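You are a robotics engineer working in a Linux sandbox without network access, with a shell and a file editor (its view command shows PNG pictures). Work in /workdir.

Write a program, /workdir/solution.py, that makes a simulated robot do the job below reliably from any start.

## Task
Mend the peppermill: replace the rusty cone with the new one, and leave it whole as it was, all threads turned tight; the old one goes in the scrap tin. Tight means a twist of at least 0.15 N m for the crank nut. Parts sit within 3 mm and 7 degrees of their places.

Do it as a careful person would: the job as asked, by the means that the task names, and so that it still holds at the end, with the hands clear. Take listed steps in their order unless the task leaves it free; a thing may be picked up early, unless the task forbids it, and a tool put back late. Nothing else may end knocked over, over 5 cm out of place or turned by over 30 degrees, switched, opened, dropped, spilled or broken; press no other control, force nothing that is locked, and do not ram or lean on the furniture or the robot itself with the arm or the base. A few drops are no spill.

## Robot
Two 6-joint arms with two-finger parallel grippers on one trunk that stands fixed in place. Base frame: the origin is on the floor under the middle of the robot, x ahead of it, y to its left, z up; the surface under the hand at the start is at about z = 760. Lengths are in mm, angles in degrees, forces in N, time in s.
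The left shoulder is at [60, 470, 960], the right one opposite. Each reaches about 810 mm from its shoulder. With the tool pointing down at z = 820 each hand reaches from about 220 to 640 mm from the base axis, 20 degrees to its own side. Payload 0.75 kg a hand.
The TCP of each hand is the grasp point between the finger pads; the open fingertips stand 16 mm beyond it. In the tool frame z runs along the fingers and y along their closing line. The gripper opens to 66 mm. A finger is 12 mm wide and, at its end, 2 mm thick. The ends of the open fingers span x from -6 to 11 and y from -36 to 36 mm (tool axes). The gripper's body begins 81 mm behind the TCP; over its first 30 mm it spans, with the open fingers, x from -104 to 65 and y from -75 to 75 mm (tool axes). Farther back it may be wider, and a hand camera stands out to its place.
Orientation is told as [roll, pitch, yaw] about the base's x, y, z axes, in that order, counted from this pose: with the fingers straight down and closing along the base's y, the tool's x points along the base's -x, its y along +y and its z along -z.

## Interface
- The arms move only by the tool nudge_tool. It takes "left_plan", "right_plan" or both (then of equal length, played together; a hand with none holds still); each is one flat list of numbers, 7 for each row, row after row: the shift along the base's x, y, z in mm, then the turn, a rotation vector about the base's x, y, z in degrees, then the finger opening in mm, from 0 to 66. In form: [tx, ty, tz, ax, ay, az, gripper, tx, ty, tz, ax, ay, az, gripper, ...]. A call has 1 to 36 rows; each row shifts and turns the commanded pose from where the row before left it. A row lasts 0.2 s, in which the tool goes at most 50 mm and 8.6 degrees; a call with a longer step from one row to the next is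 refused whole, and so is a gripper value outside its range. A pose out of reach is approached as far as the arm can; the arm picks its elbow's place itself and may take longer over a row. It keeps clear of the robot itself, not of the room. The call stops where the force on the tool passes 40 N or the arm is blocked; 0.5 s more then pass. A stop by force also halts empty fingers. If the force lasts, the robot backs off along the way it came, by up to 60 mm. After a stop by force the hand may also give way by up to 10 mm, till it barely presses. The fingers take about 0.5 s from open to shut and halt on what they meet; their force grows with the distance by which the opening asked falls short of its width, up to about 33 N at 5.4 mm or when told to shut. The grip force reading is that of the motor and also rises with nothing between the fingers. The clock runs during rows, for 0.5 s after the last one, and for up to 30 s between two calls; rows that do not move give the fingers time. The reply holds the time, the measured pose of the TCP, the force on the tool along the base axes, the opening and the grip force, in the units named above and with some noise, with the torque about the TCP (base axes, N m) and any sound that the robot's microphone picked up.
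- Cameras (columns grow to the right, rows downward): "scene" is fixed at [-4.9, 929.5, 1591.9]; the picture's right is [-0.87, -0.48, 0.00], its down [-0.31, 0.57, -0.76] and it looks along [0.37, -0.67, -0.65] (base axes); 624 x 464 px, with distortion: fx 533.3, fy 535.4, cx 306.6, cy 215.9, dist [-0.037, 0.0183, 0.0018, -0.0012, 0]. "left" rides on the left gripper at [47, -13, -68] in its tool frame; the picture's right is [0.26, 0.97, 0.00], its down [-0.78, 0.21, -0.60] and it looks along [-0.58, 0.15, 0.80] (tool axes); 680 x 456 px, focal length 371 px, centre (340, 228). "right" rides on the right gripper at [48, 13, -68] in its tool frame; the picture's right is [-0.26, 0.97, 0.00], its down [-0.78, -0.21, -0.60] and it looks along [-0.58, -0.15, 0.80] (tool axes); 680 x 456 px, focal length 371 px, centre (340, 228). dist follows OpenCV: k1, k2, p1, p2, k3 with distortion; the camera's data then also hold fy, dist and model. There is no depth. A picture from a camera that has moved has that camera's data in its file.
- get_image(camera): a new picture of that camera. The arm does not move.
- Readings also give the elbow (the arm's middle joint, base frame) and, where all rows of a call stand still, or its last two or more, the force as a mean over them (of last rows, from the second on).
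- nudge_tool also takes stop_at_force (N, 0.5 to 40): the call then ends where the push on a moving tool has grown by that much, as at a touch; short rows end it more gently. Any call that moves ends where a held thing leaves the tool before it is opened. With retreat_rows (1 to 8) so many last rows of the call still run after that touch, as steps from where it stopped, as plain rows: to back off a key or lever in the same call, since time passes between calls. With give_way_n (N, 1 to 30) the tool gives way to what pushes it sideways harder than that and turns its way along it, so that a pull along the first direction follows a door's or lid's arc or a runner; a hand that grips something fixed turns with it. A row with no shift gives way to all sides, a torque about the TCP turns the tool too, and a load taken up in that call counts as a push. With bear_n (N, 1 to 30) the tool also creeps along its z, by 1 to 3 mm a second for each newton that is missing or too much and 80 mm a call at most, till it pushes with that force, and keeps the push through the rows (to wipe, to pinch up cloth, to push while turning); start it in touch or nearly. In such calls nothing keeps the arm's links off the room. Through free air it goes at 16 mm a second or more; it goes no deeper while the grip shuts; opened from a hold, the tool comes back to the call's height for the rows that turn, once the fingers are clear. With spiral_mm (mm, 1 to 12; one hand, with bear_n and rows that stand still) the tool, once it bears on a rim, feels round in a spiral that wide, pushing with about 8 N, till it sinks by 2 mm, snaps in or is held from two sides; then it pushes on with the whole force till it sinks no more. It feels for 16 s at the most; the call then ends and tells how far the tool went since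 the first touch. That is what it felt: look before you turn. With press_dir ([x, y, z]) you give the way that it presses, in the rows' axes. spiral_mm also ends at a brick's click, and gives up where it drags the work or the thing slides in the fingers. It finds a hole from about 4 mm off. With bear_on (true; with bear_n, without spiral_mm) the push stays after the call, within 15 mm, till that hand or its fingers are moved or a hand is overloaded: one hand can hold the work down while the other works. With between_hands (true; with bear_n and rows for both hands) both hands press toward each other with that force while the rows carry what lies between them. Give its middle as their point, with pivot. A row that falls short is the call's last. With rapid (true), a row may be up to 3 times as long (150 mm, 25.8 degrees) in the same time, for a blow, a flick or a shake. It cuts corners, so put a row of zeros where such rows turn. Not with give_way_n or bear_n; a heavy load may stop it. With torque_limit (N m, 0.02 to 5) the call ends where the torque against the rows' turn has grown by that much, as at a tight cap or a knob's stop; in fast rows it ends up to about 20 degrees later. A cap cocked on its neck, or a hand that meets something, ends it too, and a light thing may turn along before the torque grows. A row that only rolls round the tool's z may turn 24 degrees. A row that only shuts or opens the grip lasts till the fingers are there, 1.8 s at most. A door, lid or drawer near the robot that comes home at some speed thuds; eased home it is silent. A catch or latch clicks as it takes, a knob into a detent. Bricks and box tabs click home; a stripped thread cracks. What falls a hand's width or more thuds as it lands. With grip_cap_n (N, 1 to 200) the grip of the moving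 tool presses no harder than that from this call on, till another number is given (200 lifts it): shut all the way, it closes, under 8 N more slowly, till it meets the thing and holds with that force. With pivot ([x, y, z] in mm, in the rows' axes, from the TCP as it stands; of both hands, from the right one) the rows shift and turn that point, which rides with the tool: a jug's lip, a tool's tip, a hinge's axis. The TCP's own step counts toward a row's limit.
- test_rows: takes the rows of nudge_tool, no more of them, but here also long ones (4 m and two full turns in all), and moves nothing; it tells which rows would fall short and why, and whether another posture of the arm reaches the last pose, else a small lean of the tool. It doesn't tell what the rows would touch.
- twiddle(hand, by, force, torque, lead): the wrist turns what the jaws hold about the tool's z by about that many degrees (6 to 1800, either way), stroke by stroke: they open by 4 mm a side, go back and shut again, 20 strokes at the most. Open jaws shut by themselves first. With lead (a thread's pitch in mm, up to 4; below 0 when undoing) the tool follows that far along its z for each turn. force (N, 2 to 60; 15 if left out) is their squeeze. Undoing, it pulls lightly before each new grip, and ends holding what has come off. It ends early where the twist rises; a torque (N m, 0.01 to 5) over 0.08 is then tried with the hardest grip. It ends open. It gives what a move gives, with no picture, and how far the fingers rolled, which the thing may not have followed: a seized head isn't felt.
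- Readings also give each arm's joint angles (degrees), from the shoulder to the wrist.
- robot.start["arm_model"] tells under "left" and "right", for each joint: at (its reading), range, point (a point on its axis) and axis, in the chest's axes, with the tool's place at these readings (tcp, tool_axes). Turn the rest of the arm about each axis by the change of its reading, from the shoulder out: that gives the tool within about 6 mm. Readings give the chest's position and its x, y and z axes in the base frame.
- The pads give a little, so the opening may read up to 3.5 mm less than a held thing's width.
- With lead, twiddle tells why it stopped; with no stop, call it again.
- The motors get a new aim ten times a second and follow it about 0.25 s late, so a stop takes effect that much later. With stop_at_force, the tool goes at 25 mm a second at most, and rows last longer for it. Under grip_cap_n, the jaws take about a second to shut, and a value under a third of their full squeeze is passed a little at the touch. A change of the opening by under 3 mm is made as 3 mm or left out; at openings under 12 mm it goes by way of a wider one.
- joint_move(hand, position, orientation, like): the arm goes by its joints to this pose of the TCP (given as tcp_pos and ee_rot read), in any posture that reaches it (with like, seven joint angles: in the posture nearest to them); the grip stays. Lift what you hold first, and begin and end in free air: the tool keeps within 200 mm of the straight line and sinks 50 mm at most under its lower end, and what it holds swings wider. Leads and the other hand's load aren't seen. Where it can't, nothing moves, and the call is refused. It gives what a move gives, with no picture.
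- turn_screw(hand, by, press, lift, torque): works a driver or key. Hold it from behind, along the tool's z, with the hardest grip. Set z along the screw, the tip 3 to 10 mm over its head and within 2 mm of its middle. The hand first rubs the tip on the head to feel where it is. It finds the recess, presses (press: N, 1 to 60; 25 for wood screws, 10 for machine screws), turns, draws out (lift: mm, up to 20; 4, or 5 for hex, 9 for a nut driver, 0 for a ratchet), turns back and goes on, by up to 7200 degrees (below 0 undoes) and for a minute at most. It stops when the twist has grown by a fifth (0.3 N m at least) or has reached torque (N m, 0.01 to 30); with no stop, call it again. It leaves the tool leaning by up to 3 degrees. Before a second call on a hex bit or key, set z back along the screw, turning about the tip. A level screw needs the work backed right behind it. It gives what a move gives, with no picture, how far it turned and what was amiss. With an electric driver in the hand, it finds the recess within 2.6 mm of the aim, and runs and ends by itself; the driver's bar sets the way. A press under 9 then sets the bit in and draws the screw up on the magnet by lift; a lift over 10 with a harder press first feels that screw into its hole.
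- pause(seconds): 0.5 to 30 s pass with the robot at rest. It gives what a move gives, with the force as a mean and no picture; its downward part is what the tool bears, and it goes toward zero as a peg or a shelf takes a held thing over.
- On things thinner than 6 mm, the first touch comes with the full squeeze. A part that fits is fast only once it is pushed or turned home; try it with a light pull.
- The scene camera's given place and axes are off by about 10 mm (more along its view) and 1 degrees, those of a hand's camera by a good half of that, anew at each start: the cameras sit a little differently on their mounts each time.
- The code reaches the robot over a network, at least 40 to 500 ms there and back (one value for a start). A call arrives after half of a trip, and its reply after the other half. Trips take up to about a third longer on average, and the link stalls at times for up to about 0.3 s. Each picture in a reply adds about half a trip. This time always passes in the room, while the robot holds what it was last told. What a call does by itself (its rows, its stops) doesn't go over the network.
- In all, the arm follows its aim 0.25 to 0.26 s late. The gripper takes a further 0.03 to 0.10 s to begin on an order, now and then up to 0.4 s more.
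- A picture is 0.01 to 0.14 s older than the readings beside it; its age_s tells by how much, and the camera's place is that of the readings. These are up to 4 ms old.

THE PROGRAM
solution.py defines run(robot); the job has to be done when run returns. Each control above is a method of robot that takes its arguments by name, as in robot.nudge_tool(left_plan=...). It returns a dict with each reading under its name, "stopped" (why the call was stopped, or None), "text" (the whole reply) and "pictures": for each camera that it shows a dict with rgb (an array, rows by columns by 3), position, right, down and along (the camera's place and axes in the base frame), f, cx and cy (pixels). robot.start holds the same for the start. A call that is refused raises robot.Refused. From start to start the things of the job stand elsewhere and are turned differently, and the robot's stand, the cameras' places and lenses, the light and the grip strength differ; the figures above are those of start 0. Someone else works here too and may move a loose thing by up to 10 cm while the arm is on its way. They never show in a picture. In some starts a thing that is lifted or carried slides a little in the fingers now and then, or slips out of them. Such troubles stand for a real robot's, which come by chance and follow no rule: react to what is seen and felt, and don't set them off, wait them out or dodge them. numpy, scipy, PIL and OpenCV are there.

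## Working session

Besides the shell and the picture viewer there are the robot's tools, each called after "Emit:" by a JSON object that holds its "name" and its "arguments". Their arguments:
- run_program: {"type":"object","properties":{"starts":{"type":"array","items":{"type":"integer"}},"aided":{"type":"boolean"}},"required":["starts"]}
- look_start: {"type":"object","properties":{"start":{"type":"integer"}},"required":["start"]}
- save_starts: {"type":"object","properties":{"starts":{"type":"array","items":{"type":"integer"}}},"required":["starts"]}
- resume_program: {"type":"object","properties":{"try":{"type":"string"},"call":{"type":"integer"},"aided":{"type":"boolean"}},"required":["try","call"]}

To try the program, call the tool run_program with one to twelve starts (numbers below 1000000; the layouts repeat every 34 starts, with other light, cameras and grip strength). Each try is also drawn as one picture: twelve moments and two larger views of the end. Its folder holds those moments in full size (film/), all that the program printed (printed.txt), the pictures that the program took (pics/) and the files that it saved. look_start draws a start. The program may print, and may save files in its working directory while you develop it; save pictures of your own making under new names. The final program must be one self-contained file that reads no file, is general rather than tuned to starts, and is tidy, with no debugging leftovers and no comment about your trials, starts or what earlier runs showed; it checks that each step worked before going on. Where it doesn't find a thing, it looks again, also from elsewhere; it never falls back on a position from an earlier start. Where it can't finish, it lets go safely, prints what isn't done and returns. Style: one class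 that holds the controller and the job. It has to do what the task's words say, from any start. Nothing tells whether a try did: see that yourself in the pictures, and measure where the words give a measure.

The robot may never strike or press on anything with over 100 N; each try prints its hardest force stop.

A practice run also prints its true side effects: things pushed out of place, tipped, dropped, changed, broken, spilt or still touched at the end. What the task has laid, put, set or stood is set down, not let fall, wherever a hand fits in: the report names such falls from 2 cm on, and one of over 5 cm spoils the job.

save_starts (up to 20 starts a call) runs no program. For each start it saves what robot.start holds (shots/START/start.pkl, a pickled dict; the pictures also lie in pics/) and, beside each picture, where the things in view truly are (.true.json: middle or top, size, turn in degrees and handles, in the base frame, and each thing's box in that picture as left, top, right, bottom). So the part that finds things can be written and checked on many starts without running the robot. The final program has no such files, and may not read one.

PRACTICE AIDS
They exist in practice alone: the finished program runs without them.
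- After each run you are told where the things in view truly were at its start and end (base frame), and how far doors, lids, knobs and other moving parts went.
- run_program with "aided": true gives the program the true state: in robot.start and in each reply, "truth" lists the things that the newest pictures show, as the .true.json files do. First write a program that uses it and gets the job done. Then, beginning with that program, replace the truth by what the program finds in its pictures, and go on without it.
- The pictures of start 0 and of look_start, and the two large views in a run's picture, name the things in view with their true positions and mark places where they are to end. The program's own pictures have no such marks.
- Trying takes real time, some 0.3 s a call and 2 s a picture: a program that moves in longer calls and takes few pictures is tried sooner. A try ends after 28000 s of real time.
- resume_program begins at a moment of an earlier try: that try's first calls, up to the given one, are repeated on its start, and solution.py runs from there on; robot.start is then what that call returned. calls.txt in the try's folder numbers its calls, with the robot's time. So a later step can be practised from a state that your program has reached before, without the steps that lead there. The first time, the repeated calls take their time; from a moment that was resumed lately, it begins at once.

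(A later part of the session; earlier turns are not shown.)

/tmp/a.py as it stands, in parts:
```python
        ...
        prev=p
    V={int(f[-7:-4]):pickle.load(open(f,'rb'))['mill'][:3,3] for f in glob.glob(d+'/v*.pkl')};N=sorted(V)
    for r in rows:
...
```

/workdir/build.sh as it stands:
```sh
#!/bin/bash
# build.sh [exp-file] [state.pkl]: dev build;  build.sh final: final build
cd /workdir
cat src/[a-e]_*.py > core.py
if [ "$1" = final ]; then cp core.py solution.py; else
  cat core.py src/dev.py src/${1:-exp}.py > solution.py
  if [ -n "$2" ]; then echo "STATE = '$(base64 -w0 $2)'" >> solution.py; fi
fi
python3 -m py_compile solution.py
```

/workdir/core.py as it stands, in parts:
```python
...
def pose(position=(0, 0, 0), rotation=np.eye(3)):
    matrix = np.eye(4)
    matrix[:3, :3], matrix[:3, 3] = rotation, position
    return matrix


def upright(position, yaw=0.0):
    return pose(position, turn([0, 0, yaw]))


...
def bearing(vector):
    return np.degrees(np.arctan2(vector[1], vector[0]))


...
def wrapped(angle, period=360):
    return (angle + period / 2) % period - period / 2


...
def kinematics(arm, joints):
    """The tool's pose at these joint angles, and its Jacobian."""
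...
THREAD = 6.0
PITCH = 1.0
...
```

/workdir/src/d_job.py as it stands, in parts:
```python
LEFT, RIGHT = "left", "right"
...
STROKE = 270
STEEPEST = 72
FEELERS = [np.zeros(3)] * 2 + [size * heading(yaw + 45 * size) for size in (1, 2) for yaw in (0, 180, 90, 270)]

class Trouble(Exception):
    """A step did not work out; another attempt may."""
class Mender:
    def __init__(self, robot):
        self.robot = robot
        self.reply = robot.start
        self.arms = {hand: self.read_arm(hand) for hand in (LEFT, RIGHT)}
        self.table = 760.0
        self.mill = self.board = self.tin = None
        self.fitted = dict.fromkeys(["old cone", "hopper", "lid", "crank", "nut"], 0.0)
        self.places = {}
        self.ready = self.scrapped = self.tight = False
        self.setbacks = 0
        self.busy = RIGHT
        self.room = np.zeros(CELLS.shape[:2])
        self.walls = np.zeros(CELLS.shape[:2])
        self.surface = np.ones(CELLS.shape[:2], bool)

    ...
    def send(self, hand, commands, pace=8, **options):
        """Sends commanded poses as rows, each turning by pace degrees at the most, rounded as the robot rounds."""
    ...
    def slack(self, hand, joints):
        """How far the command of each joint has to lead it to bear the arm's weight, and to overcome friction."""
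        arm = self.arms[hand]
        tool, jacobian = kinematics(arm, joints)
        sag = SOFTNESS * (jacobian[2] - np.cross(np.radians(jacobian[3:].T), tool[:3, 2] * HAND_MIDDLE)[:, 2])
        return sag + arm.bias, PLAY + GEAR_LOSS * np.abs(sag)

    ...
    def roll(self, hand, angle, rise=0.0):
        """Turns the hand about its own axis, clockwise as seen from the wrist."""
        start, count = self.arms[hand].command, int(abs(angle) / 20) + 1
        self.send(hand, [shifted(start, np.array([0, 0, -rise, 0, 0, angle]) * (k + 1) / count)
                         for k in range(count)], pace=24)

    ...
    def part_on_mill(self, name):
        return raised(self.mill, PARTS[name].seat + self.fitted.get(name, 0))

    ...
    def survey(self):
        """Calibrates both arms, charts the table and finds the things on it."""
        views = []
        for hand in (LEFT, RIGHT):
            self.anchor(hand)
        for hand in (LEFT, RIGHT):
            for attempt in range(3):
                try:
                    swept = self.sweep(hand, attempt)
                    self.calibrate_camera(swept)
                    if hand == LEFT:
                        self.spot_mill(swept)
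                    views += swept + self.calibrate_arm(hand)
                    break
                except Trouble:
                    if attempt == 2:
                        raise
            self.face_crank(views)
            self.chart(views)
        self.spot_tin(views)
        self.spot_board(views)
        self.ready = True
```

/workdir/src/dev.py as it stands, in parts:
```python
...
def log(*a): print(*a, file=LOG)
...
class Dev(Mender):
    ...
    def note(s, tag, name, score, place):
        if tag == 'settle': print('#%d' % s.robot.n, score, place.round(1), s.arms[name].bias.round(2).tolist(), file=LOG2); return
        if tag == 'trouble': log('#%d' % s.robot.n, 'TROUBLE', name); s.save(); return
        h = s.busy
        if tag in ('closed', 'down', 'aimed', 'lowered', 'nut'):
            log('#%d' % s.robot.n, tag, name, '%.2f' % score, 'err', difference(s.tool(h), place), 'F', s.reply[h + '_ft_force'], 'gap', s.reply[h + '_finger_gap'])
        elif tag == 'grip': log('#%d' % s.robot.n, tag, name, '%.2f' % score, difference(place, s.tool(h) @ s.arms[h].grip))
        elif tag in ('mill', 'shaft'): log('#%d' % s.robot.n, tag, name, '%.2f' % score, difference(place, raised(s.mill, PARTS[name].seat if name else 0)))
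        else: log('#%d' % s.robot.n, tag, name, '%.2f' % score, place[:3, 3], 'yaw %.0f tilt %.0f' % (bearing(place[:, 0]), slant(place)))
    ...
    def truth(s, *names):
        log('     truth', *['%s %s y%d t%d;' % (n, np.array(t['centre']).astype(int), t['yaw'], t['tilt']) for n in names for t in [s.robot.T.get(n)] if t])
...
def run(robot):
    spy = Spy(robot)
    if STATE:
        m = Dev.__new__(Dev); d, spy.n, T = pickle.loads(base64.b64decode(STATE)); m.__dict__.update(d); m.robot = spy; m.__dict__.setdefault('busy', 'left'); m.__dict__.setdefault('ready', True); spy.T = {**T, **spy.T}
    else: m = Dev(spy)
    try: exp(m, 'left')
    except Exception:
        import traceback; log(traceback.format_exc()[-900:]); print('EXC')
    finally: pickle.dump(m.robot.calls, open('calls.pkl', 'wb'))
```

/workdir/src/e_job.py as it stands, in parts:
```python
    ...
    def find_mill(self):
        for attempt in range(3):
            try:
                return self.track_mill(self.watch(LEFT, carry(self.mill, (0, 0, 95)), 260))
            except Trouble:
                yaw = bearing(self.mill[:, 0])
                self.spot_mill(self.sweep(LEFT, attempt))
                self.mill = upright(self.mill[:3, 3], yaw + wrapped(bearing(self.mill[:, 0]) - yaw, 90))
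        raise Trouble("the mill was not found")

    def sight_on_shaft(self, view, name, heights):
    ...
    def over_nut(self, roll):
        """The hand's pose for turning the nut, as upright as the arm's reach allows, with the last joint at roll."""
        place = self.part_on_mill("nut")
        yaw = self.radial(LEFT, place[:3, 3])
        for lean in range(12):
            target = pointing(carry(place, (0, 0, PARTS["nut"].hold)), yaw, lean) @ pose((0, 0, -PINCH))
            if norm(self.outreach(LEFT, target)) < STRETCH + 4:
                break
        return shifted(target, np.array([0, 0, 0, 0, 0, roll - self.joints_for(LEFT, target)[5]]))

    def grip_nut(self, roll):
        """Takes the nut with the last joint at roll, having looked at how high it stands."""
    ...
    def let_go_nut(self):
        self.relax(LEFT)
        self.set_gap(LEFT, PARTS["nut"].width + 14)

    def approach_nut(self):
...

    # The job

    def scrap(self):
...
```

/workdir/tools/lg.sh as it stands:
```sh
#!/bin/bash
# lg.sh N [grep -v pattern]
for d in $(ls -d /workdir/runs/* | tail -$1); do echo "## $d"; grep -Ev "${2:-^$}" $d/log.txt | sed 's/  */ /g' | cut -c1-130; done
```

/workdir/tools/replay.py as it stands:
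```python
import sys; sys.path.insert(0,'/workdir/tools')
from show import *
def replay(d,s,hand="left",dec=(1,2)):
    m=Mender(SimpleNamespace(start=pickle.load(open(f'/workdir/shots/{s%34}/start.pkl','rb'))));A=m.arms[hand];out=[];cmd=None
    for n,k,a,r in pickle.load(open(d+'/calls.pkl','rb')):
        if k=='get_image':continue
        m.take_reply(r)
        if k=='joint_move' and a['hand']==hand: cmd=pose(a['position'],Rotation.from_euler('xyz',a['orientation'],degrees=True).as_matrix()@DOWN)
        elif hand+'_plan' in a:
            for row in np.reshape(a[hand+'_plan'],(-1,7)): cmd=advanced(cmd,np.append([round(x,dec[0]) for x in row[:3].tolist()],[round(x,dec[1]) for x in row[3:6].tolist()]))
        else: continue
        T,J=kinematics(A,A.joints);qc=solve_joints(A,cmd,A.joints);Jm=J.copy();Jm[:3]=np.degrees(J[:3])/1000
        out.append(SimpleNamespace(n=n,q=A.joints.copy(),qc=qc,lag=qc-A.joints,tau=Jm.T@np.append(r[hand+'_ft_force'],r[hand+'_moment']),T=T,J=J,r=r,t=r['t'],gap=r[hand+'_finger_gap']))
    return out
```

```bash
cd /workdir; sed -i "s/for f in glob.glob(d+'\/v\*.pkl')}/for f in glob.glob(d+'\/v*.pkl') if int(f[-7:-4])>45}/" /tmp/a.py; python3 /tmp/a.py | tail -22
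```

```text
366 [ 0.3 -0.4] [ 0.4 -0.2] [-0.1 -1. ] z 0.1 -0.5 mill moved [-1.  0.]
runs/023_start3
65 [0.1 0.1] [-0.1 -0.5] [-0.5 -1. ] z 0.0 0.5 mill moved [-2.3 -0.6]
74 [-2.  -0.2] [-1.4 -1.4] [-3.2  2.7] z -0.0 1.0 mill moved [-4.1  1.1]
83 [ 1. -0.] [ 1.  -0.5] [-0.1  0.4] z -0.0 0.6 mill moved [-1.2  0.4]
93 [ 1.3 -0.2] [ 1.4 -0.5] [ 1.3 -0.1] z 0.1 1.1 mill moved [-0.3 -0.2]
107 [1.1 0.6] [1.6 0.2] [1.4 0.1] z 0.1 0.8 mill moved [-0.5  0. ]
121 [-0.3 -0.5] [ 0.4 -1.1] [-1.   0.9] z -0.2 1.1 mill moved [-2.2  0.1]
133 [-0.1  0.4] [ 1.1 -0.5] [1.  0.2] z 0.1 0.4 mill moved [-0.3  0.2]
143 [-0.5  0. ] [-0.5 -1.1] [-3.1  2.6] z -0.1 0.5 mill moved [-4.   1.7]
157 [-0.2 -0.6] [ 0.3 -1.1] [0.2 0.3] z -0.0 0.1 mill moved [-0.1 -0.2]
runs/023_start7
64 [ 0.8 -0.1] [0.4 0.6] [ 0.6 -0.8] z -0.4 -0.0 mill moved [ 0.8 -0.4]
73 [0.2 0.1] [-0.2  0.6] [-0.2 -0.6] z -0.2 0.3 mill moved [0.2 0. ]
87 [-0.2 -1.2] [-0.5 -0.4] [-0.9  0.4] z 0.2 0.7 mill moved [ 0.3 -0.3]
97 [-0.1 -0.2] [0.6 0.3] [ 0.9 -1.6] z -0.0 0.6 mill moved [ 1.5 -1.6]
107 [-0.9 -0.6] [-0.7 -0.3] [-1.1  0.5] z -0.1 0.8 mill moved [ 0.8 -0.2]
121 [1.2 0.1] [-0.2  0.9] [-0.1 -1. ] z -0.4 0.6 mill moved [ 0.4 -0.6]
130 [-0.3 -0.1] [-0.9  0.9] [-1.   0.4] z -0.6 0.5 mill moved [ 0.1 -0.2]
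138 [-1.1  0.2] [-1.1  0.2] [-1.4  0.6] z 0.0 0.8 mill moved [ 0. -0.]
152 [ 0.7 -0.1] [1.4 0.9] [ 0.7 -0.5] z -0.1 -0.3 mill moved [ 0.4 -0.3]
166 [0.7 0.6] [0.9 0.9] [ 0.8 -0.2] z 0.1 0.2 mill moved [0.3 0.4]
```

```bash
cd /workdir; python3 - <<'EOF'
p='src/e_job.py';s=open(p).read()
def sub(a,b,new):
    global s
    i=s.index(a);j=s.index(b,i);s=s[:i]+new+s[j:]
s=s.replace('''        """The hand's pose for turning the nut, as upright as the arm's reach allows, with the last joint at roll."""
        place = self.part_on_mill("nut")
''','''        """The hand's pose for turning the nut, as upright as the arm's reach allows, with the last joint at roll.

        It is a little toward the mill's first place, so that stroke after stroke does not walk the mill away."""
        drift = (self.mill[:3, 3] - self.home) * (1, 1, 0)
        place = pose(-drift * min(0.25, 2 / (norm(drift) + 1e-9))) @ self.part_on_mill("nut")
''')
s=s.replace('''    # The job
''','''    def twist(self, angle):
        """Turns the nut on by a step, and gives the moment against that."""
        self.roll(LEFT, angle, -PITCH * angle / 360)
        return self.reply["left_moment"][2]

    def screw(self):
        """Screws the nut down, in small steps toward the end, till it resists; then tightens it."""
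        self.approach_nut()
        moments, start = [], self.fitted["nut"]
        for stroke in range(14):
            self.grip_nut(-STROKE / 2)
            if stroke == 5 and self.fitted["nut"] > max(start - 1.5, THREAD / 2):
                self.fitted["nut"] = np.inf
                raise Trouble("the nut does not catch the thread")
            steps, seated = 6 if self.fitted["nut"] > 2.6 else 18, False
            for _ in range(steps):
                moments.append(self.twist(STROKE / steps))
                seated = moments[-1] > min(np.median(moments), IDLE) + 0.1
                if seated:
                    break
            self.note("moments", "", 0, moments[-steps:])
            self.let_go_nut()
            if seated:
                return self.tighten(min(np.median(moments), IDLE))
            self.fitted["nut"] = max(self.fitted["nut"] - PITCH * STROKE / 360, 0)
        raise Trouble("the nut does not come to its seat")

    def press(self, force):
        """Bears down with the shoulder and the elbow alone, so that the wrist does not push sideways."""
        arm = self.arms[LEFT]
        joints, sag = arm.joints, self.slack(LEFT, arm.joints)[0]
        for share in np.arange(0.6, 1.7, 0.12):
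            self.send(LEFT, [kinematics(arm, joints + sag - share * (sag - arm.bias) * (0, 1, 1, 0, 0, 0))[0]] * 2)
            self.note("press", "", share, self.reply["left_ft_force"])
            if self.reply["left_ft_force"][2] > force:
                break

    def tighten(self, idle):
        """Turns the seated nut tight while pressing on it, which keeps the mill from turning along."""
        self.grip_nut(-STROKE / 2)
        self.press(16)
        moments = []
        while len(moments) < 30:
            moments.append(self.twist(6) - idle)
        self.note("moments", "", 0, moments)
        self.let_go_nut()
        self.grip_nut(0)

    # The job
''')
s=s.replace('''                self.mill = upright(self.mill[:3, 3], yaw + wrapped(bearing(self.mill[:, 0]) - yaw, 90))
''','''                self.mill = upright(self.mill[:3, 3], yaw + wrapped(bearing(self.mill[:, 0]) - yaw, 90))
                self.home = self.mill[:3, 3]
''')
open(p,'w').write(s)
p='src/d_job.py';s=open(p).read()
s=s.replace("        self.ready = True\n","        self.home, self.ready = self.mill[:3, 3], True\n").replace("self.mill = self.board = self.tin = None","self.mill = self.home = self.board = self.tin = None").replace("STEEPEST = 72\n","IDLE = 0.16\nSTEEPEST = 72\n")
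open(p,'w').write(s)
p='src/dev.py';s=open(p).read()
s=s.replace("        h = s.busy","        if tag in ('moments', 'press'): log('#%d' % s.robot.n, tag, '%.2f' % score, *[int(round(x * (100 if tag == 'moments' else 1))) for x in place]); return\n        h = s.busy")
s=s.replace("m.__dict__.setdefault('ready', True);","m.__dict__.setdefault('ready', True); m.__dict__.setdefault('home', m.mill[:3, 3]);")
open(p,'w').write(s)
EOF
cat > src/exp_id.py <<'EOF'
def exp(m, L):
    m.screw(); m.truth('crank nut', 'mill crank', 'brass hopper')
    m.press(16); log(*[int(100 * m.twist(-6)) for k in range(20)]); m.let_go_nut(); m.grip_nut(0); m.truth('crank nut', 'mill crank', 'brass hopper')
EOF
./build.sh exp_id runs/023_start3/state_175.pkl
```

```text
(no output)
```

Emit:
{"name": "resume_program", "arguments": {"try": "023_start3", "call": 175, "aided": true}}

```text
start 3: the program ran to its end; ended at 620 s after 216 calls; force stops 0; side effects: none; picture: runs/030_start3/film.png
truly, at the start (base frame, mm): peppermill middle [359.0, 61.0, 851.0], turned -65.0 degrees; new cone middle [350.0, 351.0, 789.0], turned -43.0 degrees; brass hopper middle [365.0, 64.0, 868.0], turned -65.0 degrees; hopper lid middle [365.0, 64.0, 906.0], turned -65.0 degrees; mill crank middle [379.0, 34.0, 938.0], turned -65.0 degrees; crank nut middle [365.0, 64.0, 940.0], turned -65.0 degrees; scrap top [416.0, -183.0, 764.0], turned -79.0 degrees; scrap tin middle [416.0, -183.0, 772.0], turned -79.0 degrees; spares board middle [400.0, 316.0, 771.0], turned -84.0 degrees
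truly, at the end (base frame, mm): peppermill middle [363.0, 69.0, 851.0], turned -64.0 degrees; new cone middle [350.0, 351.0, 789.0], turned -43.0 degrees; brass hopper middle [368.0, 72.0, 868.0], turned -64.0 degrees; hopper lid middle [369.0, 71.0, 906.0], turned -64.0 degrees; mill crank middle [381.0, 40.0, 938.0], turned -68.0 degrees; crank nut middle [368.0, 71.0, 940.0], turned 7.0 degrees; scrap top [416.0, -183.0, 764.0], turned -79.0 degrees; spares board middle [400.0, 316.0, 771.0], turned -84.0 degrees; peppermill leaflet middle [656.0, 98.0, 893.0], turned -94.0 degrees; scrap tin middle [416.0, -183.0, 772.0], turned -79.0 degrees
EXC
```

```bash
cd /workdir; tools/lg.sh 1 "~~~|shaft"
```

```text
## /workdir/runs/030_start3
#178 mill 0.71 [-0.8 -0.9 0.4 -0.1 0.3 -0. ]
#183 mill 0.61 [ 0.6 -0.3 -0.2 -0.4 0. 0.1]
#186 nut 4.95 err [-0. -0. 1.4 0.4 -0.3 -0.1] F [-0.9, 3.3, -0.2] gap 21.4
#192 moments 0.00 8 10 11 10 13 10
#197 mill 0.61 [-0.4 -0.6 -0.1 -0.4 0.1 -0.3]
#200 nut 4.60 err [ 0. 0.7 -0. 0.4 0. -0.1] F [-1.7, 3.2, -0.7] gap 21.3
#206 moments 0.00 8 9 11 9 10 14
#211 mill 0.58 [-0.8 1.7 -0.4 -0.2 0. -1.1]
#218 nut 3.88 err [-0.1 0. -0.4 0.2 -0.2 0.1] F [1.5, -1.8, -0.2] gap 21.3
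#224 moments 0.00 10 10 10 12 8 9
#229 mill 0.58 [-0.4 0.3 -0.3 -0.1 -0.1 -0.4]
#233 nut 3.34 err [ 0. -0.5 -0.8 -0. -0.2 -0.1] F [0.5, -0.1, 0.8] gap 21.3
#239 moments 0.00 10 8 15 12 10 13
#244 mill 0.54 [ 0.2 0.4 -0.1 0. 0. 0.5]
#246 nut 2.89 err [-0.2 -0.3 -0.4 -0.4 0. -0.2] F [-0.9, -0.1, 0.7] gap 21.3
#252 moments 0.00 11 13 13 9 10 12
#257 mill 0.56 [-1.3 0.7 -0.3 0.1 0. -0.6]
#267 nut 2.18 err [ 0.1 0. 2.9 -0.3 0.1 -0.1] F [3.8, -6.1, 2.0] gap 21.6
#285 moments 0.00 12 9 14 14 11 10 14 14 10 11 10 11 7 9 8 9 7 9
#290 mill 0.58 [ 0.2 0.1 0.3 -0. -0. -0.3]
#297 nut 1.21 err [ 0.1 0.6 -0. -0.1 0.3 0.2] F [-0.2, 0.0, 0.1] gap 21.4
#315 moments 0.00 10 12 8 8 9 12 7 8 12 14 13 12 12 12 14 13 12 13
#320 mill 0.57 [-0.3 0.2 0.3 -0. -0. -0.4]
#323 nut 0.42 err [ 0.3 -0.4 1.7 -0.2 0.1 0.2] F [1.9, -4.2, 1.5] gap 21.6
#341 moments 0.00 11 9 12 8 13 10 10 13 11 14 8 13 10 13 10 8 11 13
#346 mill 0.57 [ 0.3 -0.5 0.1 -0.1 0. -0.3]
#348 nut -0.43 err [-0.2 -1.2 0. -0.5 -0.1 -0.1] F [2.4, -3.2, -0.6] gap 21.4
#353 moments 0.00 10 10 13 11 14 8 13 10 13 10 8 11 13 12 12 10 20 28
#357 mill 0.60 [ 0.5 -0.4 -0.2 -0.1 0.2 -1.8]
#359 nut -0.38 err [-0.4 -0.8 0.5 -0.1 -0.2 -0.1] F [5.0, -8.1, 3.8] gap 22.9
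#360 press 0.60 4 -6 8
#361 press 0.72 -4 4 3
#362 press 0.84 1 -3 8
#363 press 0.96 3 -4 10
#364 press 1.08 -3 2 6
#365 press 1.20 -1 1 9
#366 press 1.32 -4 5 7
#367 press 1.44 1 0 11
#368 press 1.56 1 -2 12
#369 press 1.68 -3 3 10
 #390 nudge_tool ['stopped in row 1 (left hand): the held thing left the tool; the commanded pose is now the measured one']
, in screw
 return self.tighten(min(np.median(moments), IDLE))
 File "solution.py", line 1410, in tighten
 moments.append(self.twist(6) - idle)
 File "solution.py", line 1369, in twist
 self.roll(LEFT, angle, -PITCH * angle / 360)
 File "solution.py", line 702, in roll
 self.send(hand, [shifted(start, np.array([0, 0, -rise, 0, 0, angle]) * (k + 1) / count)
 for k in range(count)], pace=24)
 ^^^^^^^^^^^^^^^^^^^^^^^^^^^^^^^^
 File "solution.py", line 618, in send
 raise Trouble(reason)
<run_path>.Trouble: stopped in row 1 (left hand): the held thing left the tool; the commanded pose is now the measured one
```

```bash
cd /workdir && ls && cat build.sh && wc -l src/*.py && cat src/d_job.py
```

```text
__pycache__
build.sh
core.py
pics
runs
shots
solution.py
src
start0
tools
v
#!/bin/bash
# build.sh [exp-file] [state.pkl]: dev build;  build.sh final: final build
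cd /workdir
cat src/[a-e]_*.py > core.py
if [ "$1" = final ]; then cp core.py solution.py; else
  cat core.py src/dev.py src/${1:-exp}.py > solution.py
  if [ -n "$2" ]; then echo "STATE = '$(base64 -w0 $2)'" >> solution.py; fi
fi
python3 -m py_compile solution.py
  112 src/a_geometry.py
  271 src/b_shapes.py
  115 src/c_models.py
  467 src/d_job.py
   58 src/dev.py
  550 src/e_job.py
   12 src/exp.py
    5 src/exp2.py
    3 src/exp_id.py
 1593 total
LEFT, RIGHT = "left", "right"
SURVEY = {LEFT: [pointing((330, y, 1060), 0, -20) for y in (560, 360, 170, 30)],
          RIGHT: [pointing((340, y, 1060), 0, -20) for y in (-310, -180, -50)]}
ASIDE = {LEFT: pointing((320, 380, 1060), 0), RIGHT: pointing((320, -330, 1060), 0)}
STACK = ["new cone", "hopper", "lid", "crank", "nut"]
SURE = 0.36
LOOSE = (10, 10, 6, 12, 12, 12)
STROKE = 270
IDLE = 0.16
STEEPEST = 72
FEELERS = [np.zeros(3)] * 2 + [size * heading(yaw + 45 * size) for size in (1, 2) for yaw in (0, 180, 90, 270)]


class Trouble(Exception):
    """A step did not work out; another attempt may."""


class Mender:
    def __init__(self, robot):
        self.robot = robot
        self.reply = robot.start
        self.arms = {hand: self.read_arm(hand) for hand in (LEFT, RIGHT)}
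        self.table = 760.0
        self.mill = self.home = self.board = self.tin = None
        self.fitted = dict.fromkeys(["old cone", "hopper", "lid", "crank", "nut"], 0.0)
        self.places = {}
        self.ready = self.scrapped = self.tight = False
        self.setbacks = 0
        self.busy = RIGHT
        self.room = np.zeros(CELLS.shape[:2])
        self.walls = np.zeros(CELLS.shape[:2])
        self.surface = np.ones(CELLS.shape[:2], bool)

    # The arms

    def read_arm(self, hand):
        model, chest = self.reply["arm_model"][hand], np.array(self.reply["chest position"])
        axes = np.array(model["axis"])[JOINTS]
        arm = SimpleNamespace(axes=axes / norm(axes, axis=1, keepdims=True),
                              points=np.array(model["point"])[JOINTS] + chest, rest=np.array(model["at"])[JOINTS],
                              limits=np.array(model["range"])[JOINTS].T,
                              tool=pose(chest + model["tcp"], rigid(model["tool_axes"])), offsets=np.zeros(6),
                              base=np.eye(4), doubt=4, bias=np.zeros(6), gap=OPEN, mount=MOUNT[hand],
                              nod=np.eye(4), command=self.read_tool(hand), held=None, grip=None)
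        arm.joints = solve_joints(arm, self.read_tool(hand), arm.rest)
        arm.told_mount = inv(self.read_tool(hand)) @ self.read_camera(self.reply["pictures"][hand])
        return arm

    def read_tool(self, hand):
        return told_pose(self.reply[hand + "_tcp_pos"], self.reply[hand + "_ee_rot"])

    @staticmethod
    def read_camera(picture):
        return pose(picture["position"], rigid([picture["right"], picture["down"], picture["along"]]))

    def take_reply(self, reply):
        self.reply = reply
        for hand, arm in self.arms.items():
            arm.joints = solve_joints(arm, self.read_tool(hand), np.array(reply[hand + "_joint angles"])[JOINTS])

    def tool(self, hand, joints=None):
        """Where the hand truly is at these joint readings, by the calibration."""
        arm = self.arms[hand]
        return arm.base @ kinematics(arm, (arm.joints if joints is None else joints) + arm.offsets)[0]

    def joints_for(self, hand, target, near=None):
        arm = self.arms[hand]
        if near is None:
            radial = self.radial(hand, target[:3, 3])
            near = np.array([-radial, 15, 80, 0, 80, wrapped(bearing(target[:, 1]) - 90 - radial)])
        joints = solve_joints(arm, inv(arm.base) @ target, near + arm.offsets) - arm.offsets
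        return np.append(joints[:5], wrapped(joints[5]))

    def radial(self, hand, point):
        return bearing(np.asarray(point)[:2] - self.arms[hand].points[1, :2])

    def outreach(self, hand, target):
        """The line from the shoulder to the wrist."""
        arm = self.arms[hand]
        return carry(target, (0, 0, -WRIST)) - carry(arm.base, arm.points[1])

    def drawn_in(self, hand, target):
        """The pose, brought toward the shoulder as far as the arm's length asks."""
        line = self.outreach(hand, target)
        excess = norm(line[:2]) - np.sqrt(max(STRETCH ** 2 - line[2] ** 2, 0))
        return pose(-heading(bearing(line)) * max(excess, 0)) @ target

    def reaches(self, hand, target):
        """Whether the arm takes this pose with ease: off its joints' ends and off a straight elbow or wrist."""
        if norm(self.outreach(hand, target)) > STRETCH + 0.1:
            return False
        joints, (low, high) = self.joints_for(hand, target), self.arms[hand].limits
        return bool(norm(difference(self.tool(hand, joints), target)) < 0.1 and abs(joints[3]) < 80
                    and joints[4] > 20 and (joints > low + 10).all() and (joints < high - 10).all())

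    def anchor(self, hand):
        """Commands the present pose outright, so that the command is known exactly."""
        arm = self.arms[hand]
        here = self.holding_command(hand)
        position = here[:3, 3].round(1).tolist()
        orientation = Rotation.from_matrix(here[:3, :3] @ DOWN).as_euler("xyz", degrees=True).round(1).tolist()
        self.take_reply(self.robot.joint_move(hand=hand, position=position, orientation=orientation))
        arm.command = told_pose(position, orientation)

    def send(self, hand, commands, pace=8, **options):
        """Sends commanded poses as rows, each turning by pace degrees at the most, rounded as the robot rounds."""
        arm, rows = self.arms[hand], []
        for command in commands:
            step = difference(command, arm.command)
            for left in range(int(max(norm(step[:3]) / 48, norm(step[3:]) / pace)) + 1, 0, -1):
                row = difference(command, arm.command) / left
                row = np.append(row[:3].round(1), row[3:].round(2))
                rows.append(row.tolist() + [float(arm.gap)])
                arm.command = advanced(arm.command, row)
        for first in range(0, len(rows), 36):
            self.take_reply(self.robot.nudge_tool(**{hand + "_plan": sum(rows[first:first + 36], [])}, **options))
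            if self.reply["stopped"] or "out of reach" in self.reply["text"]:
                reason = self.reply["stopped"] or "a pose was out of reach"
                self.anchor(hand)
                raise Trouble(reason)

    def slack(self, hand, joints):
        """How far the command of each joint has to lead it to bear the arm's weight, and to overcome friction."""
        arm = self.arms[hand]
        tool, jacobian = kinematics(arm, joints)
        sag = SOFTNESS * (jacobian[2] - np.cross(np.radians(jacobian[3:].T), tool[:3, 2] * HAND_MIDDLE)[:, 2])
        return sag + arm.bias, PLAY + GEAR_LOSS * np.abs(sag)

    def holding_command(self, hand):
        arm = self.arms[hand]
        return kinematics(arm, arm.joints + self.slack(hand, arm.joints)[0])[0]

    def follow(self, hand, path, touching=False):
        """Leads the joints along a path, each commanded past its friction on the side that it moves to."""
        arm = self.arms[hand]
        side, last, commands = np.zeros(6), arm.joints.copy(), []
        for index, joints in enumerate(path):
            way = path[min(index + 1, len(path) - 1)] - last
            moving = np.abs(way) > LEAST_STEP
            side[moving], last[moving] = np.sign(way)[moving], joints[moving]
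            sag, play = self.slack(hand, joints)
            commands.append(kinematics(arm, joints + sag + side * play)[0])
        self.send(hand, commands + commands[-1:] * 2)
        if not touching:
            excess = solve_joints(arm, arm.command, arm.joints) - arm.joints - sag
            arm.bias = arm.bias + excess - np.clip(excess, -play - STICTION, play + STICTION)

    def relax(self, hand):
        """Lets the command ask for no more than staying here."""
        self.send(hand, [self.holding_command(hand)])

    def line(self, hand, joints, target, stride):
        """Joint angles on the straight line to a pose; the last joint turns the way that its ends allow."""
        end, unrolled = self.joints_for(hand, target), np.array([1, 1, 1, 1, 1, 0])
        start, near = self.tool(hand, joints * unrolled), joints * unrolled
        step = difference(self.tool(hand, end * unrolled), start)
        turning = norm(step[3:]) + abs(end[5] - joints[5])
        count = int(max(norm(step[:3]) / stride, turning / 7.5)) + 1
        path = []
        for share in np.arange(1, count + 1) / count:
            near = self.joints_for(hand, advanced(start, step * share), near)
            path.append(near + (1 - unrolled) * (joints + (end - joints) * share))
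        return path

    def move(self, hand, target, stride=8, touching=False):
        target = self.drawn_in(hand, target) if norm(self.outreach(hand, target)) > STRETCH + 8 else target
        self.follow(hand, self.line(hand, self.arms[hand].joints, target, stride), touching)

    def settle(self, hand, target, within=0.7, height=2.0):
        """Corrects the hand's pose. The wrist makes the steps that are too small for the big joints; where it would
        stick, it goes too far and comes back."""
        arm = self.arms[hand]
        weights = np.array([1, 1, within / height, 0.5, 0.5, 0.5])
        for attempt in range(8):
            error = difference(target, self.tool(hand))
            self.note("settle", hand, attempt, error)
            if norm(error[:2]) < within * (1 + attempt / 12) and abs(error[2]) < height and norm(error[3:]) < 1.3:
                break
            jacobian = kinematics(arm, arm.joints)[1]
            step = np.linalg.solve(jacobian, error)
            free = (np.abs(step) > LEAST_STEP) | (np.arange(6) > 2)
            step[:] = 0
            step[free] = np.linalg.lstsq(jacobian[:, free] * weights[:, None], error * weights, rcond=None)[0]
            step[np.abs(step) < LEAST_STEP] = 0
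            goal = arm.joints + step * min(1, 4 / max(np.abs(step).max(), 4))
            kick = np.sign(step) * KICK * (np.abs(step) < KICK)
            self.follow(hand, [goal + kick, goal + kick, goal + kick, goal] if kick.any() else [goal])

    def lower(self, hand, target, heights):
        """Goes down through these heights over a pose; gives the one at which something holds it up, or None."""
        def reached(height):
            self.move(hand, raised(target, height), stride=6, touching=True)
            return self.tool(hand)[2, 3] - target[2, 3]

        for height in heights:
            first = reached(height)
            if first > height + 5.5 or (first > height + 2.5 and reached(height - 2.5) > first - 1):
                return first
        return None

    def roll(self, hand, angle, rise=0.0):
        """Turns the hand about its own axis, clockwise as seen from the wrist."""
        start, count = self.arms[hand].command, int(abs(angle) / 20) + 1
        self.send(hand, [shifted(start, np.array([0, 0, -rise, 0, 0, angle]) * (k + 1) / count)
                         for k in range(count)], pace=24)

    def set_gap(self, hand, gap):
        arm = self.arms[hand]
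        arm.gap = min(gap, OPEN)
        self.send(hand, [arm.command] * 2)

    def holds(self, hand, name):
        return self.arms[hand].gap == 0 and abs(self.reply[hand + "_finger_gap"] - PARTS[name].width + 1) < 4

    # Keeping clear of things

    def obstacles(self, spare=()):
        solids = [body for name, place in self.places.items() if name not in spare
                  for body in placed(PARTS[name].shape, place)]
        for shape, place in ((BOARD, self.board), (TIN, self.tin)):
            solids += placed(shape, place) if place is not None and "tin" not in spare else []
        if self.mill is not None and "mill" not in spare:
            solids += placed(ENVELOPE + (KNOB_ENVELOPE if "crank" in self.fitted else []), self.mill)
        return solids

    def headroom(self, points, solids):
        """How far each point is from the table, from what rises behind it, and from these solids."""
        height, wall = points[:, 2] - self.table, charted(self.walls, points)
        room = np.where(wall > 0, (height - wall) / 2, height)
        return np.minimum(room, distances(points, solids)) if solids else room

    def fits(self, hand, target, gap, solids, rise=40):
        """Whether the hand can come down to this pose from above."""
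        points, need = hand_skin(gap)
        poses = (target, raised(target, rise))
        return (all((self.headroom(carry(place, points), solids) >= need).all() for place in poses)
                and all(self.reaches(hand, place) for place in poses))

    def clears(self, hand, place, solids, margin):
        """Whether the hand, and what it holds, has this much room to spare at a pose."""
        arm = self.arms[hand]
        points, need = hand_skin(max(arm.gap, self.reply[hand + "_finger_gap"]))
        if arm.held:
            load = carry(arm.grip, PARTS[arm.held].corners[::3])
            points, need = np.vstack([points, load]), np.append(need, np.zeros(len(load)))
        return (self.headroom(carry(place, points), solids) > need + margin).all()

    def travel(self, hand, target):
        """Goes up, across and down to a pose, at the lowest level at which the hand and its load pass over all.

        The other hand first makes way."""
        other = LEFT if hand == RIGHT else RIGHT
        if self.busy == other:
            self.travel(other, ASIDE[other])
        self.busy = hand
        arm, solids = self.arms[hand], self.obstacles()
        start, target = self.tool(hand), self.drawn_in(hand, target)
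        lowest = max(start[2, 3], target[2, 3])
        for level in np.arange(lowest, max(self.table + 350, lowest + 1), 15):
            up, over = (self.drawn_in(hand, raised(place, level - place[2, 3])) for place in (start, target))
            rise = self.line(hand, arm.joints, up, 30)
            across = self.line(hand, rise[-1], over, 35)
            if all(self.clears(hand, self.tool(hand, joints), solids, 18) for joints in across[:-1]):
                break
        arm.bias = arm.bias / 2
        self.follow(hand, rise + across + self.line(hand, across[-1], target, 20))

    # Seeing

    def look(self, hand):
        arm = self.arms[hand]
        picture = self.robot.get_image(camera=hand)["pictures"][hand]
        arm.joints = solve_joints(arm, self.read_camera(picture) @ inv(arm.told_mount), arm.joints)
        view = prepare(picture, np.eye(4))
        view.hand, view.joints, view.gap = hand, arm.joints, self.reply[hand + "_finger_gap"]
        return self.aimed(view)

    def aimed(self, view, without=()):
        """The view as the present calibration places it, with the fingers and these solids left out."""
        arm, tool = self.arms[view.hand], self.tool(view.hand, view.joints)
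        view = SimpleNamespace(**{**vars(view), "camera": tool @ arm.nod @ arm.mount})
        fingers = [solid(points) for points in both_fingers(FINGER_HULL, view.gap)]
        covered = silhouette(view, fingers, tool @ arm.nod, 4) | silhouette(view, without, np.eye(4), 4)
        view.free = (~covered).astype(np.uint8)
        return view

    def watch(self, hand, point, height, swing=0, lean=0):
        """Takes a picture with the hand this high over the table and the point in the clear between the fingers."""
        yaw = self.radial(hand, point) + swing
        for lean in range(lean, max(lean, 30) + 1, 4):
            back = (height + 70 - (point[2] - self.table)) * np.tan(np.radians(24 + lean)) - 47 - 1.1 * lean
            target = pointing((*(point - heading(yaw) * back)[:2], self.table + height), yaw, lean)
            if norm(self.outreach(hand, target)) < STRETCH + 15:
                break
        solids = self.obstacles()
        while not self.clears(hand, self.drawn_in(hand, target), solids, 15):
            target = raised(target, 15)
        self.travel(hand, target)
        return self.look(hand)

    def sweep(self, hand, attempt=0):
        """Pictures of this hand's side of the table."""
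        views = []
        for target in SURVEY[hand]:
            self.travel(hand, pose(((0, -40, 40)[attempt % 3], (0, -50, 50)[attempt % 3], 0)) @ target)
            views.append(self.look(hand))
        return views

    def calibrate_camera(self, views):
        """Finds where a hand's camera sits from the open fingers, which alone stay put from picture to picture."""
        mount = MOUNT[views[0].hand]
        picture = {**views[0].picture, "rgb": np.mean([view.picture["rgb"] for view in views], axis=0)}
        edges = [wires(points) for points in both_fingers(FINGER_EDGES, OPEN)]
        view = prepare(picture, mount)
        guesses = [pose(mount[:3, 2] * depth) for depth in range(-24, 25, 2)]
        score, tool = max((refine([view], edges, np.eye(4), (8, 8, 10, 0.5, 0.5, 0.5), start=start)
                           for _, _, start in slide(view, edge_maps(view), edges, guesses, 70)[:5]), key=SCORE)
        if score < 0.55:
            raise Trouble("the fingers were not found in the picture")
        self.arms[views[0].hand].mount = inv(tool) @ mount
        return score

    def reconcile(self, hand, sightings):
        """Finds the joints' offsets and the camera's nod that explain these sightings of the mill; gives the misfits.

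        The left arm's sightings say where the mill is; the right arm's are brought into line with that."""
        arm = self.arms[hand]
        weights = np.array([1, 1, 1, 3, 3, 3]) / 0.5
        spread = np.array([0.01, 0.4, 0.4, 3, 3, 3, 0.3, 0.3, 0.3, 100, 100, 100, 100])

        def stand(x):
            return upright(self.mill[:3, 3] + x[9:12], bearing(self.mill[:, 0]) + x[12])

        def errors(x):
            eye = inv(pose(rotation=turn(x[6:9])) @ arm.mount)
            return np.concatenate([difference(stand(x) @ inv(seen) @ eye, kinematics(arm, joints + x[:6])[0]) * weights
                                   for _, joints, seen in sightings] + [x / spread])

        fit = least_squares(errors, np.zeros(13), loss="soft_l1")
        arm.offsets, arm.nod = fit.x[:6], pose(rotation=turn(fit.x[6:9]))
        if hand == LEFT:
            self.mill = stand(fit.x)
            self.table = self.mill[2, 3]
        else:
            arm.base = self.mill @ inv(stand(fit.x))
        return norm(fit.fun[:-13].reshape(-1, 6), axis=1) / 2

    def calibrate_arm(self, hand):
        """Calibrates an arm by pictures of the mill from several sides, and gives these pictures."""
        shape, views, fits = self.mill_shape(without=["crank"]), [], {}

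        def sight(index, turns=(0,), depths=(-12, 0, 12)):
            view = self.aimed(views[index])
            guesses = [self.mill @ upright((0, 0, z), yaw) for yaw in turns for z in depths]
            score, place = locate(view, shape, guesses, 80, (15, 15, 10, 4, 4, 5), 2 + len(turns) // 3)[0]
            if score > max(SURE, fits.get(index, [0])[0]):
                fits[index] = score, view.joints, inv(view.camera) @ place
                self.mill = place if hand == LEFT else self.mill
                self.reconcile(hand, list(fits.values()))

        for height, swing, lean in ((300, 0, 0), (245, -50, 0), (245, 45, 0), (215, 0, 22), (235, 0, -8)):
            views.append(self.watch(hand, carry(self.mill, (0, 0, 95)), height, swing, lean))
            sight(len(views) - 1, range(-45, 45, 10) if hand == LEFT and not fits else (0,))
        for index in range(len(views)):
            sight(index, depths=(0,))
        if len(fits) < 4 or np.median(self.reconcile(hand, list(fits.values()))) > 3:
            raise Trouble("the pictures of the mill do not agree")
        self.arms[hand].doubt = 1
        return views

    def face_crank(self, views):
        """Turns the mill's frame by the quarter turns that bring its x along the crank."""
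        views, turns = [self.aimed(view) for view in views], [upright((0, 0, 0), yaw) for yaw in (0, 90, 180, 270)]
        scores = [refine(views, CRANK, self.part_on_mill("crank") @ quarter, (1, 1, 1, 1, 1, 4))[0] for quarter in turns]
        self.mill = self.mill @ turns[np.argmax(scores)]

    def part_on_mill(self, name):
        return raised(self.mill, PARTS[name].seat + self.fitted.get(name, 0))

    def mill_shape(self, without=()):
        return BASE + [body for name, height in self.fitted.items() if name not in without
                       for body in placed(PARTS[name].shape, pose((0, 0, PARTS[name].seat + height)))]

    def known(self, spare=None):
        """The mill and the loose parts, where they are thought to be."""
        return placed(self.mill_shape(), self.mill) + [body for name, place in self.places.items() if name != spare
                                                       for body in placed(PARTS[name].shape, place)]

    def cells(self, height):
        return np.dstack([CELLS, np.full(CELLS.shape[:2], self.table + height)])

    def tally(self, views, test, height=0):
        """For each cell, whether the point this high over it is seen, and in what share of the views it passes."""
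        points, (seen, passed) = self.cells(height), np.zeros((2, *CELLS.shape[:2]))
        for view in views:
            pixels, eye = project(view, points), view.camera[:3, 3]
            shown = sample(view.free, pixels) * (norm(points - eye, axis=2) < 2 * (eye[2] - self.table))
            seen += shown
            passed += shown * sample(test(view).astype(np.uint8), pixels)
        return seen > 0, passed / np.maximum(seen, 1)

    def spot(self, views, shape, height, chroma, yaws, without=()):
        """The best fit, with its score, of a large thing of warm colour that stands amid the bare table."""
        views = [self.aimed(view, without) for view in views]
        colour = ndimage.uniform_filter(self.tally(views, lambda view: warm(view, chroma), height)[1], 90 // CELL)
        bare = ndimage.binary_closing(np.pad(self.tally(views, bare_table)[1] > 0.4, 60), np.ones((50, 1)))
        likely = colour * ndimage.uniform_filter(bare[60:-60, 60:-60] * 1.0, 140 // CELL) ** 2
        peaks = (likely == ndimage.maximum_filter(likely, 90 // CELL)) & (likely > 0.15)
        fits = [(0.0, None)]
        for point in self.cells(0)[peaks & (likely > 0.5 * likely.max())][:6]:
            middle, guesses = point + (0, 0, height), [upright(point, yaw) for yaw in yaws]
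            shown = [covering(view, view.free > 0, middle[None], 150)[0] for view in views]
            for view in (views[k] for k in np.argsort(shown)[-2:] if shown[k] > 0.4):
                doubt = self.arms[view.hand].doubt
                fits += locate(view, shape, guesses, 45, (30, 30, 2 * doubt, doubt, doubt, 10), 2)
        return max(fits, key=SCORE)

    def spot_mill(self, views):
        score, mill = self.spot(views, self.mill_shape(without=["crank"]), 78, 28, range(0, 90, 10))
        if score < 0.2:
            raise Trouble("the mill was not found")
        self.mill = upright((*mill[:2, 3], self.table), bearing(mill[:, 0]))

    def spot_tin(self, views):
        score, tin = self.spot(views, TIN, 10, 28, range(0, 180, 15), self.known())
        self.tin = upright((*tin[:2, 3], self.table), bearing(tin[:, 0])) if score > SURE else None

    def spot_board(self, views):
        tin = [] if self.tin is None else placed(TIN, self.tin)
        score, board = self.spot(views, BOARD, 10, 8, range(0, 90, 15), self.known() + tin)
        self.board = upright((*board[:2, 3], self.table), bearing(board[:, 0])) if score > SURE else None

    def chart(self, views):
        """Charts the table: the room round each cell, and how high the large things at its back may rise."""
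        seen, bare = self.tally([self.aimed(view, self.known()) for view in views], bare_table)
        pieces = ndimage.label(bare >= 0.5)[0]
        free = pieces == np.bincount(pieces[pieces > 0]).argmax()
        self.room = ndimage.distance_transform_edt(free) * CELL
        pieces = ndimage.label(ndimage.binary_opening(np.pad(~free, 8, constant_values=True), iterations=3))[0]
        outside = (pieces == pieces[4, 4])[8:-8, 8:-8]
        self.surface = ~outside
        behind = outside & seen & (np.cumsum(free, axis=0) > 15)
        self.walls = np.minimum(2 * CELL * ndimage.distance_transform_edt(~free) * behind, 270)

    def survey(self):
        """Calibrates both arms, charts the table and finds the things on it."""
        views = []
        for hand in (LEFT, RIGHT):
            self.anchor(hand)
        for hand in (LEFT, RIGHT):
            for attempt in range(3):
                try:
                    swept = self.sweep(hand, attempt)
                    self.calibrate_camera(swept)
                    if hand == LEFT:
                        self.spot_mill(swept)
                    views += swept + self.calibrate_arm(hand)
                    break
                except Trouble:
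                    if attempt == 2:
                        raise
            self.face_crank(views)
            self.chart(views)
        self.spot_tin(views)
        self.spot_board(views)
        self.home, self.ready = self.mill[:3, 3], True
```

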